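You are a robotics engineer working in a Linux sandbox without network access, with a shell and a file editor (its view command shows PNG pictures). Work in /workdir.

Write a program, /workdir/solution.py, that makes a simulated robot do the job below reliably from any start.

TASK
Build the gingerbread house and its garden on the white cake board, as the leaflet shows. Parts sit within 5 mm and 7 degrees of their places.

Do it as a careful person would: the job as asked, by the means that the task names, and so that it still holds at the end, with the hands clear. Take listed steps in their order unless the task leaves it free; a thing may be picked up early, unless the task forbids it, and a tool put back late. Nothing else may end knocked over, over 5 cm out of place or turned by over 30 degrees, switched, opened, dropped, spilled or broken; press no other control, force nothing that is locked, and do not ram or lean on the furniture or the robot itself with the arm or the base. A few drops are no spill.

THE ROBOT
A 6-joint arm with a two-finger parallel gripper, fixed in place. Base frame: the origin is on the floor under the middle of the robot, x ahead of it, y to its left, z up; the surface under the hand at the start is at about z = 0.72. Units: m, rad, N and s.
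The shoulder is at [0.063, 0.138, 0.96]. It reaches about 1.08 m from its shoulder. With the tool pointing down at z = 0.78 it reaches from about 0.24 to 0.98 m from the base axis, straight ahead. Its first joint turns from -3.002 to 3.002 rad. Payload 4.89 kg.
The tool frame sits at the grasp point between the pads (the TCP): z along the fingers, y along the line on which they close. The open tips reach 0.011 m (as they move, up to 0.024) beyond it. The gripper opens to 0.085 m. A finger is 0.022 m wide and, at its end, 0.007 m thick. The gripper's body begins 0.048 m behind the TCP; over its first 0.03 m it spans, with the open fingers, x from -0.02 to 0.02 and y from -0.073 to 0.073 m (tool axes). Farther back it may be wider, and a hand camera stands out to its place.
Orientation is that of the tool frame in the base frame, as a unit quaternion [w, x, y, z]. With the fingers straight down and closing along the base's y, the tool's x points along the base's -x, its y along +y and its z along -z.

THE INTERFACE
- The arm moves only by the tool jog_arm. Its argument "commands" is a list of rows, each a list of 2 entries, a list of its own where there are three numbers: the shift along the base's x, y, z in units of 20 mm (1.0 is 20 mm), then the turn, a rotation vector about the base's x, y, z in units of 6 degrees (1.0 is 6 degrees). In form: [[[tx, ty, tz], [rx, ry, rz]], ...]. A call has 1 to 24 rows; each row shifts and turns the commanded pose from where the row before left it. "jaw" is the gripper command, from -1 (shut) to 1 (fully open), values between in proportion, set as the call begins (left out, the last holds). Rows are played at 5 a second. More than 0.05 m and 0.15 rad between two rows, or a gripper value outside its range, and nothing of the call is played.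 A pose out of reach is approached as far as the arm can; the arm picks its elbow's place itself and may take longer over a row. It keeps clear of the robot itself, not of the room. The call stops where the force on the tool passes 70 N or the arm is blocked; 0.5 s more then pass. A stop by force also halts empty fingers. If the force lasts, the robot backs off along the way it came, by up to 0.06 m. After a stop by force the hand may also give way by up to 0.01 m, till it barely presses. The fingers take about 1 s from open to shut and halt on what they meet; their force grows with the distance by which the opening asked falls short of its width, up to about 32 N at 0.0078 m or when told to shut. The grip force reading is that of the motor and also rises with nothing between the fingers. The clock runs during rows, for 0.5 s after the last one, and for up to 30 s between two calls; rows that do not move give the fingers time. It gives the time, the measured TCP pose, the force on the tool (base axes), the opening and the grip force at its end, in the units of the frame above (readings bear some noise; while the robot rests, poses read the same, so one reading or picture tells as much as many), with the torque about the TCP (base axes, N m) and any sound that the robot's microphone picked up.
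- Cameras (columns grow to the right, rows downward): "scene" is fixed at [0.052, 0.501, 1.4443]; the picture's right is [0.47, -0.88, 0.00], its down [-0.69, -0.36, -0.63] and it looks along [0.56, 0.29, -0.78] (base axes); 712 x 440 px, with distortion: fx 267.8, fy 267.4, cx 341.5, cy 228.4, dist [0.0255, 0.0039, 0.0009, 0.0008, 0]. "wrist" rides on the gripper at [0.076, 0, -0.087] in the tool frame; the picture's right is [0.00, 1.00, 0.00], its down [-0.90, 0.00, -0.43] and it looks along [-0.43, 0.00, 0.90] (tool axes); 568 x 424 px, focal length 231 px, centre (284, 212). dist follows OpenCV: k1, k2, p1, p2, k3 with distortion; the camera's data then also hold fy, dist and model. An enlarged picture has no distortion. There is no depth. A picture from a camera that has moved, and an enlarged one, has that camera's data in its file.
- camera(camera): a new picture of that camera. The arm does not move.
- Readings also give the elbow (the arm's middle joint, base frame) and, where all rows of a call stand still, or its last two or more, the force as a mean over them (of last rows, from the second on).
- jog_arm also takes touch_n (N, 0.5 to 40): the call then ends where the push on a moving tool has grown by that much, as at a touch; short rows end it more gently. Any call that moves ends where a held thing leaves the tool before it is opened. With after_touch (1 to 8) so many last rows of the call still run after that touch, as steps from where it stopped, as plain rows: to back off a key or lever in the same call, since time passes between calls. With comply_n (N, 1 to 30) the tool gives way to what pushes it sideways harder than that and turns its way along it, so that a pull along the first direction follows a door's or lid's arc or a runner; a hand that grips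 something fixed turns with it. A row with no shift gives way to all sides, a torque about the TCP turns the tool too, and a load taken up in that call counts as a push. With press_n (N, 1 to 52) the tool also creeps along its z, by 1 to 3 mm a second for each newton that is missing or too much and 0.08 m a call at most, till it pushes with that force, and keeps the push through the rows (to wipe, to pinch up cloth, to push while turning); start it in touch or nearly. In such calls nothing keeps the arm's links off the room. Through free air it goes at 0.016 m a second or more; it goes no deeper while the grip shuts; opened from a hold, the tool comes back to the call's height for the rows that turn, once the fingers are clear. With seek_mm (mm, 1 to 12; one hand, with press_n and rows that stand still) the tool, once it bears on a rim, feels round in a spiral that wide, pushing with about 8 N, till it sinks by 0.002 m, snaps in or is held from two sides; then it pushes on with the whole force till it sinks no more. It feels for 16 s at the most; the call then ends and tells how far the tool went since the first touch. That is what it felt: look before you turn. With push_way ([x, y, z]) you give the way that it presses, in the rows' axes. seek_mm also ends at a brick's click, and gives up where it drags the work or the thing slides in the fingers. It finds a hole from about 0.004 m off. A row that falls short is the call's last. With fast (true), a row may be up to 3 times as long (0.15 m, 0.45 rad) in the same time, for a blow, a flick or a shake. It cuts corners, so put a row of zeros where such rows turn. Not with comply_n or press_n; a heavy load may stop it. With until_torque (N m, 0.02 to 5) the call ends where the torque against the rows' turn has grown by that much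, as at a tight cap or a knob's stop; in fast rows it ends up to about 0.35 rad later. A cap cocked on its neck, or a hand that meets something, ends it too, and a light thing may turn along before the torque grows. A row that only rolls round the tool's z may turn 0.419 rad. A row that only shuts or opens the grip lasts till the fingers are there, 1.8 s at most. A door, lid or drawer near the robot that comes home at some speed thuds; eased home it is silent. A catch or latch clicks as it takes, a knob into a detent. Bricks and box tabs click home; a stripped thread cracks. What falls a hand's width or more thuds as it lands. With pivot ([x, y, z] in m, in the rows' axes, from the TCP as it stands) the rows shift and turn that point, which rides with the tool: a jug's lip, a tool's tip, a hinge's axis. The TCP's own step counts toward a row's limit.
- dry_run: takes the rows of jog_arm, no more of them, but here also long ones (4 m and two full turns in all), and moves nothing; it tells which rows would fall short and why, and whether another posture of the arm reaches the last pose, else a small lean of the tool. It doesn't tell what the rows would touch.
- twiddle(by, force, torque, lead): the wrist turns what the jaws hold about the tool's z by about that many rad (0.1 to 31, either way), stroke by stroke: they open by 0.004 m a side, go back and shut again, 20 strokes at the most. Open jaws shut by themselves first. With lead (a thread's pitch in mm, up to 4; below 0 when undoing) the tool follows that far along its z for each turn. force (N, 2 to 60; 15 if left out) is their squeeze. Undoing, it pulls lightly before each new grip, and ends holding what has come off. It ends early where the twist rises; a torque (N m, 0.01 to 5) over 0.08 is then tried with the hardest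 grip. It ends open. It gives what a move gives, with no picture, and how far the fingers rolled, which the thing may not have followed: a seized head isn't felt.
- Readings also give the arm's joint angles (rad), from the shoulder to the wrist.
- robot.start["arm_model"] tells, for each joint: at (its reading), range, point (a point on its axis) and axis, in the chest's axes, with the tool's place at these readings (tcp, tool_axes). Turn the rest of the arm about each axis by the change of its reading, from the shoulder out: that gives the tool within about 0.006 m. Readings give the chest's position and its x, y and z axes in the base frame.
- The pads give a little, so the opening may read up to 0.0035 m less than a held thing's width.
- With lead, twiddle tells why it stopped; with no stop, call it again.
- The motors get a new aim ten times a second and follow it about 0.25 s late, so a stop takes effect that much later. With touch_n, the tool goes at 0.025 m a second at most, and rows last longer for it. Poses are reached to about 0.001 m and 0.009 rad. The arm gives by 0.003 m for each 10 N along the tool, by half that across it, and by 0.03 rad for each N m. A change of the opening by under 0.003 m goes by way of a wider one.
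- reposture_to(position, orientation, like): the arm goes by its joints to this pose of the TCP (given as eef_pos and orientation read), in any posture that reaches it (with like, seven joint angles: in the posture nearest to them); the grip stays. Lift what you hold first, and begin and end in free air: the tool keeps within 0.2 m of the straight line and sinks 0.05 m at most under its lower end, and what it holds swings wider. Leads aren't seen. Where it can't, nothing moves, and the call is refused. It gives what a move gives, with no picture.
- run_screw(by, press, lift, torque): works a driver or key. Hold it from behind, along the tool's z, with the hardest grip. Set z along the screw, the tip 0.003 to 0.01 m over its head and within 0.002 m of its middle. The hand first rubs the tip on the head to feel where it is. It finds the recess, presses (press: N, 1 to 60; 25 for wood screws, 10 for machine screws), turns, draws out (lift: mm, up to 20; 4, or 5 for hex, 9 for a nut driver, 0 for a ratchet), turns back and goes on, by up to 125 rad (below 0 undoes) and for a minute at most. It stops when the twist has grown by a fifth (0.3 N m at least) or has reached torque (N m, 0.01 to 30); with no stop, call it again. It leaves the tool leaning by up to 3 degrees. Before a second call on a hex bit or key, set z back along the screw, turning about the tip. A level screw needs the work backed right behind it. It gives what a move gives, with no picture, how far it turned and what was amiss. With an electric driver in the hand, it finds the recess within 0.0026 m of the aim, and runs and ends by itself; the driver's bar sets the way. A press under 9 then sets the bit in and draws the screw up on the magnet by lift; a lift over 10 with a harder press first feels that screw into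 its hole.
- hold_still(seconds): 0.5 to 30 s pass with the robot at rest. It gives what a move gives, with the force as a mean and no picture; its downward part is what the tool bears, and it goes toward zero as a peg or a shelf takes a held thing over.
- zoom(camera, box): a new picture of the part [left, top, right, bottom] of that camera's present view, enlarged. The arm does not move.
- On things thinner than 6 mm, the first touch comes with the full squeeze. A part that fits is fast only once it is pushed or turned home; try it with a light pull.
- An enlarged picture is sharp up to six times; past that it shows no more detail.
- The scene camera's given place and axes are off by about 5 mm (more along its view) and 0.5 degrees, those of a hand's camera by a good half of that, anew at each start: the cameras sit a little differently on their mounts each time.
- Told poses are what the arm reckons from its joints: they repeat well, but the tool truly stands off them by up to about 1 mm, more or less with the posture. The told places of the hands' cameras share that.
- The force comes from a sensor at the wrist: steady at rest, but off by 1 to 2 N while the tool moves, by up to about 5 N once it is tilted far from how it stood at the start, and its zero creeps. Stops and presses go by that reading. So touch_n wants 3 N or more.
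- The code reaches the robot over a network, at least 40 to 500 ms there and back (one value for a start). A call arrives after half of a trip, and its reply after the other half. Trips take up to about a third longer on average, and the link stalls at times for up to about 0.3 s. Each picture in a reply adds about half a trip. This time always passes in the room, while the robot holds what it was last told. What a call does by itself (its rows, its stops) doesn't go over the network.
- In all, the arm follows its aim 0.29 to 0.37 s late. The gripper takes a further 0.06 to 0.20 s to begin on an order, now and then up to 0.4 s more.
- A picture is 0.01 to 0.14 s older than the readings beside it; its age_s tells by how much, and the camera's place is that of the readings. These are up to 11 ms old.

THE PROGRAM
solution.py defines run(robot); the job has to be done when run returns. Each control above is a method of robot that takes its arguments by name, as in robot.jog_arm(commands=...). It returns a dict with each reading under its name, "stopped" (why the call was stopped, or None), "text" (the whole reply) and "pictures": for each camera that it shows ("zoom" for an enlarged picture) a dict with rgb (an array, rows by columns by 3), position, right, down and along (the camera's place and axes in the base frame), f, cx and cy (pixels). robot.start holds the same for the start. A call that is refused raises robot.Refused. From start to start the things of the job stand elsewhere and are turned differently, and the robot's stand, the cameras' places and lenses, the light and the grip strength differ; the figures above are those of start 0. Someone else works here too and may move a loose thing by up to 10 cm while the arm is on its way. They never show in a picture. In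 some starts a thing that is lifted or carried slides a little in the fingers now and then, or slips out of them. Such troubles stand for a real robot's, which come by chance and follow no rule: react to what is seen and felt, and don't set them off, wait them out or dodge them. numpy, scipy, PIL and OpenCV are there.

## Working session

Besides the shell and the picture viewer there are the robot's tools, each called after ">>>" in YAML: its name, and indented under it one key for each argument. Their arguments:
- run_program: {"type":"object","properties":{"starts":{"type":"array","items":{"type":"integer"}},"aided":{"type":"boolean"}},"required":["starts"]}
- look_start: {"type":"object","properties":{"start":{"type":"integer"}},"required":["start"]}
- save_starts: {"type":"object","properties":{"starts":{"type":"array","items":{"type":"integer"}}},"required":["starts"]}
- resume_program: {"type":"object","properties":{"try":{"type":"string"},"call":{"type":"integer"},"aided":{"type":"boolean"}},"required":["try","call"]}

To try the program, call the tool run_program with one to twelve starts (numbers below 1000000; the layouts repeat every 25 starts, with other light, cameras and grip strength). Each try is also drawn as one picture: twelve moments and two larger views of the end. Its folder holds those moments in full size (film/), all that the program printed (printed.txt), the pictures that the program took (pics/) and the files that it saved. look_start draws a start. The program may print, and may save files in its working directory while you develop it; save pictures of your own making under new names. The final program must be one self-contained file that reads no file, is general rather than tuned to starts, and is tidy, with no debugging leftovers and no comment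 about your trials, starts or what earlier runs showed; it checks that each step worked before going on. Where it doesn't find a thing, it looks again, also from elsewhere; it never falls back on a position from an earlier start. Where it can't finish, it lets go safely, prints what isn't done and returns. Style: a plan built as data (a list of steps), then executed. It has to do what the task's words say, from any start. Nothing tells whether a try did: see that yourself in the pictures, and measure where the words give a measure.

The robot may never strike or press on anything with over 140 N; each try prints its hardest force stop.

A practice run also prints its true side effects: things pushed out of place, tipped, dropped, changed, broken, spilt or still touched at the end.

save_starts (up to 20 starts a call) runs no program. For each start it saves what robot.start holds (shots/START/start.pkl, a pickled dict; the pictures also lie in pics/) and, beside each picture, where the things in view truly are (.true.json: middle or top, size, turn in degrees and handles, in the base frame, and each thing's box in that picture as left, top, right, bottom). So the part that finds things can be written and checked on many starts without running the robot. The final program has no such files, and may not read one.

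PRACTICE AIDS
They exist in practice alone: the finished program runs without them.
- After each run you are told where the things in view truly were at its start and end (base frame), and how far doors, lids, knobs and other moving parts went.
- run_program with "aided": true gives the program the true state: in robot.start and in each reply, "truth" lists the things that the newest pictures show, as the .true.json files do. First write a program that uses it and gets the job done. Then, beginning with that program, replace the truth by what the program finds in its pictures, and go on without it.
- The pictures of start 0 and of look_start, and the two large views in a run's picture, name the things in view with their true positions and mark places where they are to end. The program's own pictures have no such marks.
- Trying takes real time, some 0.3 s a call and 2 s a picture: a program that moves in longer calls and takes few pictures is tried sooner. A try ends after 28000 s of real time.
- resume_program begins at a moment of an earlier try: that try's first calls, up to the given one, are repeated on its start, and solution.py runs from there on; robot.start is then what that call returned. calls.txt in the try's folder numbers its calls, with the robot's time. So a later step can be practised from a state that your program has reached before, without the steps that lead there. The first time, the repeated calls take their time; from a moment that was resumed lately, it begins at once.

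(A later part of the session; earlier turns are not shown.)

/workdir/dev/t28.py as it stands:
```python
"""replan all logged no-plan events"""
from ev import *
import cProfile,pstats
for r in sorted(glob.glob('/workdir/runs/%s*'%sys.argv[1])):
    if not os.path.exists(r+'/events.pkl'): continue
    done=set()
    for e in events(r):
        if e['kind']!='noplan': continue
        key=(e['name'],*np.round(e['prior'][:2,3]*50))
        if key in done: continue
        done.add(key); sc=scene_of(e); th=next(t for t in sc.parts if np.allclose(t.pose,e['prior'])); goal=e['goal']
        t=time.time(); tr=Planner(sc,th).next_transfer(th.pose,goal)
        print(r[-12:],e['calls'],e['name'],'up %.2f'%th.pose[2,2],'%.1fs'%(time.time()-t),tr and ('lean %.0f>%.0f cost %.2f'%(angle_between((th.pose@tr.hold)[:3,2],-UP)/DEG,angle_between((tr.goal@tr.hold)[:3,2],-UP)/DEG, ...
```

```bash
cd /workdir/dev; python3 st.py 031 | cut -c1-190; python3 t28.py 031
```

```text
628 c126 R wall 10>10 L138(0.4 0.1 0.0|-0.0 0.0 0.1) @5.2 X5.2 @2.0 T 2.6/0.6
628 c226 L lol 25>40 L241(0.3 0.1 0.2|11.4 -35.8 -4.6) @11.6 @12.8 @12.8 @12.7 @12.6 @12.4 @12.2 @12.3 @12.0 @11.7 @11.4 @11.4 @11.2 @11.0 X13.5 @0.1 T 2.9/0.2
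628 c392 R foot 0>0 L405(0.3 0.1 0.0|0.0 -0.0 0.0) @13.1 @12.3 @-0.0 T 0.6/0.1
628 c452 R tip 10>10 TR: stopped in row 7: the held thing left t
628 c493 red gumdrop TR: its part was not where it had been
628 c499 red gumdrop TR: no part for it can be found and reached
628 c499 red gumdrop TR: no part for it can be found and reached
628 c499 red gumdrop TR: no part for it can be found and reached
628 c599 R fence 0>0 L612(0.6 0.1 5.1|0.0 -0.0 0.0) X13.9 @0.7 T 0.5/0.0
628 smooth 15 FAILED red gumdrop no part for it can be found and reached END c634 t1258 real 1570
630 c243 R lol 21>40 L255(-0.1 -0.1 -0.0|12.9 -35.8 -5.1) @10.1 @12.8 @12.5 @12.0 @12.0 @10.7 @9.9 @12.5 @11.8 X-5.1 TR: its part sat askew in the fingers PB @-0.8
630 c324 R lol TR: its part was not where it had been
630 c335 R lol 33>50 TR: no free way
630 c483 red gumdrop TR: its part was not where it had been
630 c489 red gumdrop TR: no part for it can be found and reached
630 c489 red gumdrop TR: no part for it can be found and reached
630 c489 red gumdrop TR: no part for it can be found and reached
630 c514 orange gumdrop 8>10 TR: the fingers did not get hold of its par
630 c525 orange gumdrop TR: its part was not where it had been
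630 c582 L fence 0>0 L595(-1.4 -0.5 -0.1|-0.0 -0.0 -0.2) @14.2 X14.2 @0.7 T 0.6/0.2
630 smooth 19 FAILED red gumdrop no part for it can be found and reached END c641 t1277 real 1549
631 c32 back gable 0>0 L45(0.8 0.2 -0.0|0.0 0.0 0.1) @15.5 X15.5 @0.4 T 0.5/0.1
631 c122 R wall 10>10 L134(0.2 0.1 -0.0|-0.0 0.0 0.3) @53.8 X53.8 @0.9 T 0.9/0.2
631 c158 L roof 20>20 TR: its part was not under the hand
631 c164 L roof TR: its part was not where it had been
631 c213 chimney 1>0 L225(-0.1 -0.0 0.0|0.0 0.6 0.0) @3.1 X6.2 @3.0 T 1.3/1.9
631 c292 L foot 0>0 L305(0.4 0.2 0.0|0.0 -0.0 -0.1) @11.6 @-0.3 T 0.4/0.1
631 c321 R foot 0>0 L334(0.1 0.1 -0.0|-0.0 0.0 -0.1) @11.8 @11.9 @11.9 @11.5 @11.4 @11.8 @12.7 @-0.0 T 0.4/0.1
631 c535 L fence 0>0 L548(0.5 0.1 -0.0|0.0 0.0 -0.0) @14.5 X14.5 @0.3 T 0.7/0.1
631 smooth 13 END c600 t1098 real 1373
632 c231 L lol 29>40 L246(0.6 0.1 0.2|-0.6 4.6 0.5) @12.2 @0.0 T 3.8/0.2
632 c261 R lol 33>40 TR: stopped in row 5: the held thing left t
632 c281 R lol 33>40 L295(-0.6 0.0 -0.1|-0.5 3.8 0.4) @15.1 @-0.1 T 2.5/0.7
632 c331 R foot 0>0 L344(-0.1 0.3 -0.0|-0.0 0.0 -0.3) @12.2 @0.4 T 0.4/0.3
632 c413 red gumdrop TR: its part was not where it had been
632 c419 red gumdrop TR: no part for it can be found and reached
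632 c419 red gumdrop TR: no part for it can be found and reached
632 c419 red gumdrop TR: no part for it can be found and reached
632 c419 yellow gumdrop 9>10 TR: its part was not under the hand
632 c429 yellow gumdrop TR: its part was not where it had been
632 c440 yellow gumdrop TR: no part for it can be found and reached
632 c440 yellow gumdrop TR: no part for it can be found and reached
632 c440 yellow gumdrop TR: no part for it can be found and reached
632 c440 orange gumdrop TR: its part was not where it had been
632 c450 orange gumdrop TR: its part was not where it had been
632 c460 orange gumdrop TR: its part was not where it had been
632 c474 orange gumdrop TR: no part for it can be found and reached
632 c474 orange gumdrop TR: no part for it can be found and reached
632 c474 orange gumdrop TR: no part for it can be found and reached
632 smooth 10 FAILED red gumdrop no part for it can be found and reached FAILED yellow gumdrop no part for it can be found and reached FAILED orange gumdrop no part for it can be found and r
633 c58 back gable 0>0 L71(-0.3 -0.3 -0.0|-0.0 -0.0 -0.4) @4.4 X4.4 @2.1 T 0.7/0.3
633 c240 chimney 3>0P L253(0.9 -0.2 2.5|-0.1 4.0 -0.0)
633 c258 chimney L272(0.4 0.0 -0.4|-0.1 1.1 0.0) steerT X3.8 steerT X3.5 TR: its part would not go into its place PB @2.1
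633 c288 chimney L302(2.2 0.0 1.7|-0.0 -1.5 0.0) @1.3 T 0.8/2.0
633 c310 L lol 12>8P L322(0.4 -0.2 0.6|0.0 7.9 -0.5) @0.7
633 c356 R lol 39>40 L374(-0.4 -0.1 -0.2|-0.2 -0.6 0.2) @12.1 @0.5 T 3.4/1.0
633 c417 R foot 0>0 L430(-0.1 -0.1 0.0|0.0 -0.0 -0.1) @12.8 @12.4 @0.2 T 0.7/0.2
633 c458 L tip 10>10 L470(-0.0 -0.4 0.0|0.0 -0.0 -0.1) @31.1 @2.1 T 0.5/0.1
633 c510 red gumdrop 9>10 !! heard: thud TR: stopped in row 18: the held thing left 
633 c529 red gumdrop F 0.8/0.0 TR: no part for it can be found and reached
633 c535 red gumdrop F 0.3/0.0 TR: no part for it can be found and reached
633 c541 red gumdrop F 0.3/0.0 TR: no part for it can be found and reached
633 c547 yellow gumdrop 9>10 L559(0.6 -0.1 0.6|0.0 -0.2 -0.0) @5.1 @1.3 T 0.2/0.2
633 c603 purple gumdrop TR: its part was not where it had been
633 c613 purple gumdrop TR: its part was not where it had been
633 c627 purple gumdrop TR: no part for it can be found and reached
633 c627 purple gumdrop TR: no part for it can be found and reached
633 c627 purple gumdrop TR: no part for it can be found and reached
633 c627 L fence 0>0 L639(-0.1 -0.3 0.0|0.0 0.0 -0.2) @14.3 X14.3 @14.4 X14.4 @0.7 T 0.5/0.3
633 c668 R fence 0>0 L681(0.1 -0.3 0.0|-0.0 0.0 -0.2) @14.1 X14.1 @13.8 X13.8 @14.7 X14.7 X14.2 @11.4 X11.4 X12.7 TR: its part would not go into its place PB @7.8 @-0.4
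633 c740 R fence 0>0 L754(-0.1 -0.3 -0.0|0.0 -0.0 -0.2) X12.1 @0.1 T 0.6/0.3
633 smooth 10 FAILED red gumdrop no part for it can be found and reached FAILED purple gumdrop no part for it can be found and reached END c780 t1523 real 1789
634 c303 L foot 0>0 L316(-0.4 -0.1 -0.0|-0.0 -0.0 -0.1) @12.3 @0.1 T 0.6/0.2
634 c335 R foot 0>0 L347(-0.9 -0.3 0.0|0.0 -0.0 -0.1) @11.1 @11.9 @0.3 T 0.4/0.2
634 c555 R fence 0>0 L567(-0.7 -0.1 -0.0|0.0 -0.0 -0.1) X11.6 @7.0 X7.0 X12.1 X13.8 X12.5 @-0.2 T 0.4/0.1
634 smooth 16 END c622 t1170 real 1450
635 c145 R wall 10>10 L157(-0.5 -1.0 -0.0|-0.0 0.0 -0.5) @49.5 X49.5 @1.3 T 1.4/0.4
635 c316 R foot 0>0 L329(-0.2 -0.8 5.7|0.0 -0.3 -0.3) @13.6 @1.2 T 1.0/0.2
635 c504 purple gumdrop TR: its part was not where it had been
635 c570 R fence 0>0 L583(-0.2 -0.9 -0.0|-0.0 0.0 -0.5) @14.3 X14.3 @0.7 T 0.9/0.2
635 smooth 18 END c609 t1288 real 1466
636 c32 back gable 0>0 L45(-0.7 0.1 -0.0|-0.0 -0.0 0.2) @15.8 X15.8 X15.4 @15.9 X15.9 @0.5 T 0.8/0.2
636 c209 chimney 30>30 L221(-1.7 0.0 -0.9|-0.0 11.0 0.0) steerT X4.8 steerT X4.9 TR: its part would not go into its place PB @0.0
636 c235 chimney 30>30 L248(-1.9 0.1 -1.0|0.0 10.7 -0.0) steerT X4.7 steerT X4.8 TR: its part would not go into its place PB @0.6
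636 c284 L lol 15>8P L296(-1.1 0.1 -0.5|0.1 -9.5 -1.5) @-1.1
636 c374 L foot 0>0 L387(-0.7 0.3 -0.0|-0.0 -0.0 0.1) @12.0 @12.5 @12.2 @12.8 @0.2 T 0.5/0.1
636 c416 R foot 0>0 L429(-0.8 0.3 -0.0|-0.0 -0.0 0.2) @12.4 @12.4 @12.4 @13.3 @0.3 T 0.4/0.1
636 c604 L fence 0>0 L617(-0.7 0.3 -0.0|-0.0 -0.0 0.1) @14.2 X14.2 @0.4 T 0.5/0.2
636 c635 R fence 0>0 L648(-0.7 0.3 -0.0|-0.0 -0.0 0.2) @14.4 X14.4 X14.5 @15.0 X15.0 @0.5 T 0.7/0.2
636 smooth 15 END c686 t1400 real 1686
644 c91 L wall 10>10 L104(-0.3 0.1 3.3|-0.0 0.6 0.0) @53.7 X53.7 @2.5 T 0.9/0.3
644 c223 L lol 35>40 L237(-0.3 0.2 0.0|-0.9 6.1 0.9) @13.6 @12.9 @13.0 @0.0 T 2.6/2.1
644 c262 R lol 34>40 L277(-0.6 0.1 -0.2|-0.2 -2.7 0.2) @12.6 @0.1 T 0.9/0.1
644 c295 L foot 0>0 L307(-1.6 0.4 3.9|0.0 -0.3 0.0) @8.2 @9.1 @6.9 @9.2 @9.3 @9.0 @-3.6 T 0.5/0.1
644 c577 R fence 10>10 L589(-0.5 0.3 -0.0|-0.0 -0.0 0.1) @13.7 X13.7 @4.0 X4.0 X14.0 @0.8 T 0.8/0.2
644 smooth 15 END c630 t1416 real 1652
647 c114 R wall 10>10 L127(0.1 0.4 0.1|0.0 0.0 -0.1) @53.7 X53.7 @3.0 T 0.4/0.3
647 c296 R foot 0>0 L308(0.5 0.2 0.0|0.0 0.0 -0.0) @10.9 @12.7 @0.1 T 0.5/0.1
647 smooth 17 END c537 t1037 real 1290
```

```bash
cd /workdir/runs; for s in 628 630 632 633 635; do echo == $s; sed -n '1,/^STEP/p' 031_start$s/log.txt | grep 'gumdrop\|SURVEY\|roof\|search_round' | cut -c1-130; awk '/^STEP .* gumdrop/{p=1} /^STEP left fence/{p=0} p' 031_start$s/log.txt | grep 'search_round\|merit 0.[0-4]\|TROUBLE.*held\|did not get' | cut -c1-130; done
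```

```text
== 628
   search_round c36 [601.0, 280.0, 732.0] 0.08 found [('roof', [601.0, 280.0, 732.0])] leads 0
SURVEY done c36 t72 cpu 19 seat [0.0, -1.1, -0.7, -2.8, -1.4, -3.4] white [-0.13  0.09] missing [] wall ([954.7, 89.3, 720.2], [0.
     roof [1051.2, 344.0, 723.4] [-0.5, 0.2, 26.8]
     yellow gumdrop [703.5, 163.4, 738.9] [0.2, -0.4, -47.1]
     orange gumdrop [829.0, 133.2, 730.3] [0.1, -0.1, -45.1]
     purple gumdrop [385.1, 463.2, 730.2] [-0.1, 0.1, -45.1]
     red gumdrop [601.4, 280.7, 741.7] [0.1, -0.0, -45.1]
     roof [601.5, 280.4, 731.9] [0.0, 0.4, 24.6]
   refit c495 red gumdrop merit 0.00 fill 0.00 n 0/52 moved [-0.0, 0.0, -0.0] [-0.0, 0.0, -0.0]
   search_round c499 [601.0, 281.0, 742.0] 0.12 found [] leads 0
== 630
SURVEY done c32 t55 cpu 18 seat [-0.8, -2.2, 2.3, -6.1, -2.3, 1.0] white [-0.1   0.07] missing [] wall ([877.4, -58.2, 720.0], [0.
     roof [654.8, 165.3, 731.8] [-0.2, -0.0, -35.6]
     purple gumdrop [770.9, 50.9, 729.8] [0.0, -0.0, -45.7]
     orange gumdrop [848.4, -27.2, 730.1] [0.1, -0.2, -45.2]
     red gumdrop [929.3, 100.4, 730.2] [0.1, -0.2, -45.2]
     yellow gumdrop [659.5, 344.0, 738.2] [0.1, -0.2, -45.4]
     roof [927.3, 101.0, 722.2] [-0.1, -0.0, 123.0]
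   refit c485 red gumdrop merit 0.00 fill 0.00 n 0/51 moved [0.0, 0.0, 0.0] [-0.0, -0.0, 0.0]
   search_round c489 [929.0, 100.0, 730.0] 0.12 found [] leads 0
   TROUBLE Trouble the fingers did not get hold of its part
   refit c528 orange gumdrop merit 0.00 fill 0.00 n 0/56 moved [0.0, 0.0, 0.0] [126.8, 127.6, -5.0]
   search_round c532 [848.0, -27.0, 730.0] 0.12 found [('red gumdrop', [723.0, -83.0, 730.0]), ('orange gumdrop', [768.0, -14.0, 7
== 632
   search_round c36 [420.0, 309.0, 730.0] 0.08 found [] leads 1
   search_round c40 [217.0, 851.0, 732.0] 0.08 found [] leads 0
   search_round c45 [672.0, 136.0, 720.0] 0.14 found [('roof', [656.0, 207.0, 731.0])] leads 0
   search_round c49 [546.0, 264.0, 720.0] 0.14 found [] leads 1
   search_round c53 [419.0, 392.0, 720.0] 0.14 found [('yellow gumdrop', [421.0, 309.0, 729.0])] leads 0
SURVEY done c53 t104 cpu 24 seat [4.2, -2.7, 2.3, 0.2, 0.0, 4.9] white [-0.15  0.12] missing [] wall ([847.6, 123.0, 720.0], [0.0,
     red gumdrop [657.0, 206.6, 739.2] [0.1, -0.1, -45.1]
     roof [889.5, 471.4, 721.9] [0.4, -0.1, -44.5]
     purple gumdrop [757.0, 469.0, 729.7] [-0.0, 0.0, -45.6]
     orange gumdrop [525.2, 193.3, 729.7] [0.0, -0.4, -45.2]
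     roof [656.1, 207.1, 731.2] [-0.0, -0.3, 127.0]
     yellow gumdrop [421.2, 308.7, 729.5] [-0.2, 0.5, -0.3]
   refit c415 red gumdrop merit 0.00 fill 0.00 n 0/54 moved [-0.0, -0.0, -0.0] [127.5, 127.1, 0.2]
   search_round c419 [657.0, 207.0, 739.0] 0.12 found [] leads 0
   refit c421 yellow gumdrop merit 0.39 fill 0.85 n 27/51 moved [0.39, -0.06, 0.06] [0.1, 0.6, 0.3]
   refit c423 yellow gumdrop merit 0.44 fill 0.72 n 24/34 moved [-0.04, -0.1, 0.08] [-1.5, 0.4, -0.0]
   refit c429 yellow gumdrop merit 0.00 fill 0.00 n 0/106 moved [0.0, 0.0, 0.0] [0.0, 0.0, -0.0]
   refit c432 yellow gumdrop merit 0.00 fill 0.00 n 0/51 moved [0.0, 0.0, 0.0] [0.0, 0.0, -0.0]
   search_round c436 [422.0, 309.0, 730.0] 0.12 found [] leads 2
   search_round c440 [401.0, 361.0, 730.0] 0.08 found [] leads 2
   refit c442 orange gumdrop merit 0.41 fill 0.98 n 25/52 moved [0.59, -0.61, 0.02] [1.2, 0.5, -0.1]
   refit c444 orange gumdrop merit 0.45 fill 0.77 n 25/37 moved [0.39, -0.86, 0.05] [-0.8, 1.6, 0.2]
   refit c446 orange gumdrop merit 0.39 fill 0.98 n 17/35 moved [0.9, -0.38, 0.04] [-0.6, 0.4, 0.2]
   search_round c450 [525.0, 193.0, 730.0] 0.12 found [('orange gumdrop', [526.0, 192.0, 730.0])] leads 0
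   refit c452 orange gumdrop merit 0.44 fill 0.94 n 28/52 moved [-0.39, 0.2, -0.02] [1.1, 0.2, 0.0]
   refit c454 orange gumdrop merit 0.48 fill 0.82 n 25/37 moved [-0.45, 0.26, 0.09] [-1.2, 0.9, -0.0]
   refit c456 orange gumdrop merit 0.41 fill 0.97 n 19/37 moved [-0.1, 0.38, -0.01] [-0.8, 0.5, 0.2]
   search_round c460 [526.0, 192.0, 730.0] 0.12 found [('orange gumdrop', [526.0, 193.0, 730.0])] leads 0
   refit c462 orange gumdrop merit 0.39 fill 0.94 n 25/52 moved [-0.41, -0.12, 0.0] [1.0, 0.6, -0.0]
   refit c464 orange gumdrop merit 0.48 fill 0.82 n 25/37 moved [-0.26, -0.65, 0.08] [-1.1, 0.9, 0.1]
   refit c466 orange gumdrop merit 0.44 fill 0.97 n 20/37 moved [-0.24, 0.25, -0.02] [-0.9, 0.3, 0.3]
   search_round c470 [526.0, 193.0, 730.0] 0.12 found [] leads 1
   search_round c474 [526.0, 193.0, 730.0] 0.08 found [] leads 1
== 633
   search_round c36 [243.0, 663.0, 751.0] 0.08 found [('fence', [243.0, 663.0, 751.0])] leads 0
   search_round c40 [880.0, 242.0, 731.0] 0.08 found [('lollipop', [878.0, 241.0, 733.0])] leads 0
   search_round c44 [901.0, 386.0, 730.0] 0.08 found [('lollipop', [901.0, 386.0, 732.0])] leads 0
   search_round c48 [859.0, 118.0, 730.0] 0.08 found [] leads 1
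   search_round c53 [251.0, 885.0, 751.0] 0.08 found [] leads 0
   search_round c58 [766.0, 175.0, 720.0] 0.14 found [('purple gumdrop', [860.0, 117.0, 730.0])] leads 0
SURVEY done c58 t122 cpu 27 seat [-1.5, 0.7, 2.6, -2.9, 4.3, -4.3] white [-0.1  0.1] missing [] wall ([925.1, 127.8, 719.7], [0.0,
     roof [758.4, 304.5, 732.5] [0.2, -0.6, 63.9]
     yellow gumdrop [782.3, 170.2, 730.1] [-0.2, -0.3, -44.8]
     orange gumdrop [723.0, 228.8, 738.9] [0.2, -0.2, -44.8]
     roof [612.1, 369.7, 731.6] [0.1, 0.3, -41.1]
     red gumdrop [923.5, 264.3, 730.3] [0.2, -0.1, -44.3]
     purple gumdrop [859.5, 117.3, 729.6] [-0.1, 0.0, 0.1]
   TROUBLE Trouble stopped in row 18: the held thing left the tool; the commanded pose is now the measured one
   search_round c529 [602.0, 545.0, 883.0] 0.12 found [] leads 0
   refit c531 red gumdrop merit 0.00 fill 0.00 n 0/24 moved [0.0, 0.0, 0.0] [0.0, -0.0, -0.0]
   search_round c535 [457.0, 579.0, 743.0] 0.12 found [] leads 0
   CHECK red gumdrop False 0.8 mm 0.0 deg merit 0.00 [-22.0, -50.5, -5.6] [0.0, -0.0, -0.1]
   refit c537 red gumdrop merit 0.00 fill 0.00 n 0/26 moved [0.0, 0.0, 0.0] [0.0, 0.0, -0.0]
   search_round c541 [457.0, 580.0, 743.0] 0.12 found [] leads 0
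   CHECK red gumdrop False 0.3 mm 0.0 deg merit 0.00 [-21.8, -50.3, -5.0] [0.0, -0.0, -0.0]
   refit c543 red gumdrop merit 0.00 fill 0.00 n 0/26 moved [0.0, -0.0, -0.0] [-0.0, -0.0, 0.0]
   search_round c547 [457.0, 579.0, 743.0] 0.12 found [] leads 0
   CHECK red gumdrop False 0.3 mm 0.0 deg merit 0.00 [-22.3, -49.9, -4.9] [-0.0, 0.0, 0.0]
   refit c601 orange gumdrop merit 0.46 fill 0.88 n 17/26 moved [0.3, 0.16, 0.12] [-0.0, 0.2, -0.0]
   refit c605 purple gumdrop merit 0.35 fill 0.53 n 36/49 moved [-1.34, -1.09, 0.06] [0.5, 1.1, -0.3]
   refit c607 purple gumdrop merit 0.30 fill 0.54 n 31/50 moved [-1.02, -1.02, 0.1] [0.7, 1.7, 0.2]
   refit c609 purple gumdrop merit 0.28 fill 0.51 n 31/50 moved [-1.13, -0.85, 0.1] [1.0, 1.3, 0.1]
   search_round c613 [860.0, 117.0, 730.0] 0.12 found [('purple gumdrop', [859.0, 117.0, 730.0])] leads 0
   refit c615 purple gumdrop merit 0.41 fill 0.64 n 35/49 moved [-0.27, -0.09, 0.02] [0.5, 0.7, -0.3]
   refit c617 purple gumdrop merit 0.33 fill 0.52 n 34/48 moved [-0.19, -0.08, 0.09] [0.6, 1.5, 0.1]
   refit c619 purple gumdrop merit 0.36 fill 0.53 n 38/50 moved [-0.22, -0.1, 0.06] [1.1, 1.0, 0.2]
   search_round c623 [859.0, 117.0, 730.0] 0.12 found [] leads 1
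   search_round c627 [859.0, 116.0, 729.0] 0.08 found [] leads 1
== 635
   search_round c40 [249.0, 505.0, 758.0] 0.08 found [('wall', [249.0, 505.0, 759.0])] leads 0
   search_round c44 [728.0, 248.0, 766.0] 0.08 found [('tree tip', [672.0, 303.0, 766.0]), ('tree tip', [730.0, 246.0, 767.0]), ('
   search_round c48 [809.0, 35.0, 740.0] 0.08 found [('chimney', [808.0, 34.0, 738.0])] leads 0
   search_round c52 [878.0, 224.0, 732.0] 0.08 found [('lollipop', [879.0, 224.0, 733.0])] leads 0
   search_round c56 [353.0, 251.0, 730.0] 0.08 found [('yellow gumdrop', [354.0, 253.0, 730.0])] leads 0
   search_round c60 [710.0, -65.0, 720.0] 0.14 found [('roof', [735.0, 112.0, 733.0])] leads 0
   search_round c64 [582.0, 62.0, 720.0] 0.14 found [('orange gumdrop', [543.0, 33.0, 730.0])] leads 0
SURVEY done c64 t138 cpu 31 seat [-1.1, -1.7, 5.4, 0.6, 1.9, 0.2] white [-0.07  0.05] missing [] wall ([884.9, -53.1, 719.7], [0.0
     roof [717.4, -55.7, 723.2] [0.5, 0.2, 44.7]
     purple gumdrop [946.3, 256.4, 728.7] [2.0, 89.9, -162.9]
     red gumdrop [734.0, 284.1, 738.7] [-0.3, 0.0, 0.3]
     yellow gumdrop [354.5, 253.1, 730.1] [-0.3, 0.8, 0.5]
     roof [734.9, 112.5, 733.0] [0.6, -0.6, 82.0]
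     orange gumdrop [543.0, 32.8, 729.9] [-0.4, 0.0, 0.1]
   refit c493 purple gumdrop merit 0.39 fill 1.00 n 42/98 moved [-0.26, -0.44, -0.08] [0.0, 0.0, -0.2]
   refit c507 purple gumdrop merit 0.22 fill 1.00 n 15/54 moved [1.77, 0.04, 0.07] [0.1, 179.3, 1.3]
   refit c509 purple gumdrop merit 0.32 fill 1.00 n 18/46 moved [0.66, -3.95, -0.18] [0.0, -179.3, -1.4]
   refit c511 purple gumdrop merit 0.38 fill 1.00 n 16/34 moved [2.76, -1.29, 0.11] [0.5, -0.7, -0.2]
   search_round c515 [616.0, 161.0, 739.0] 0.12 found [('purple gumdrop', [618.0, 160.0, 737.0])] leads 0
```

```bash
cd /workdir; ls; wc -l src/*; ls dev runs | head -150
```

```text
dev
old
pics
runs
shots
show_truth.py
solution.py
src
start0
   210 src/a_geometry.py
   111 src/b_parts.py
    69 src/b_plan.py
    81 src/b_robot.py
   325 src/c_vision.py
   108 src/d_arm.py
   197 src/e_scene.py
   390 src/f_find.py
   169 src/g_look.py
   223 src/h_grasp.py
   234 src/i_hand.py
   167 src/j_job.py
  2284 total
dev:
_built.py
base.py
colours.py
dims.py
ev.py
exp1.py
exp10.py
exp11.py
exp12.py
exp13.py
exp14.py
exp2.py
exp3.py
exp4.py
exp5.py
exp6.py
exp7.py
exp8.py
exp9.py
exp_common.py
exp_outline.py
fake.py
garden.py
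lib.py
meas_board.py
meas_board2.py
mk.sh
only.py
pr.py
scene34.pkl
scene37.pkl
scene39.pkl
scene42.pkl
scene43.pkl
scene44.pkl
scene45.pkl
scene47.pkl
spy.py
st.py
sub.py
t1.py
t10.py
t11.py
t12.py
t13.py
t14.py
t15.py
t16.py
t17.py
t18.py
t19.py
t2.py
t20.py
t21.py
t22.py
t23.py
t24.py
t25.py
t26.py
t27.py
t28.py
t29.py
t3.py
t30.py
t31.py
t32.py
t33.py
t34.py
t35.py
t36.py
t37.py
t38.py
t39.py
t4.py
t40.py
t41.py
t42.py
t43.py
t44.py
t5.py
t6.py
t7.py
t8.py
t9.py
vis.py
vs.py

runs:
002_start1
004_start0
005_start0
006_start0
007_start0
008_start25
008_start26
008_start27
008_start28
008_start29
008_start30
008_start31
008_start32
008_start33
009_start0
010_start0
011_start0
012_start0
013_start0
014_start34
014_start37
014_start39
014_start42
014_start43
014_start44
014_start45
014_start47
015_start50
016_start100
016_start50
016_start75
017_start125
017_start50
018_start100
018_start150
018_start175
018_start200
018_start225
018_start50
019_start250
019_start275
019_start300
019_start325
019_start350
019_start375
019_start400
019_start425
019_start450
019_start475
020_start250
020_start300
020_start325
020_start350
020_start400
020_start475
021_start250
021_start300
021_start400
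022_start300
022_start325
022_start400
```

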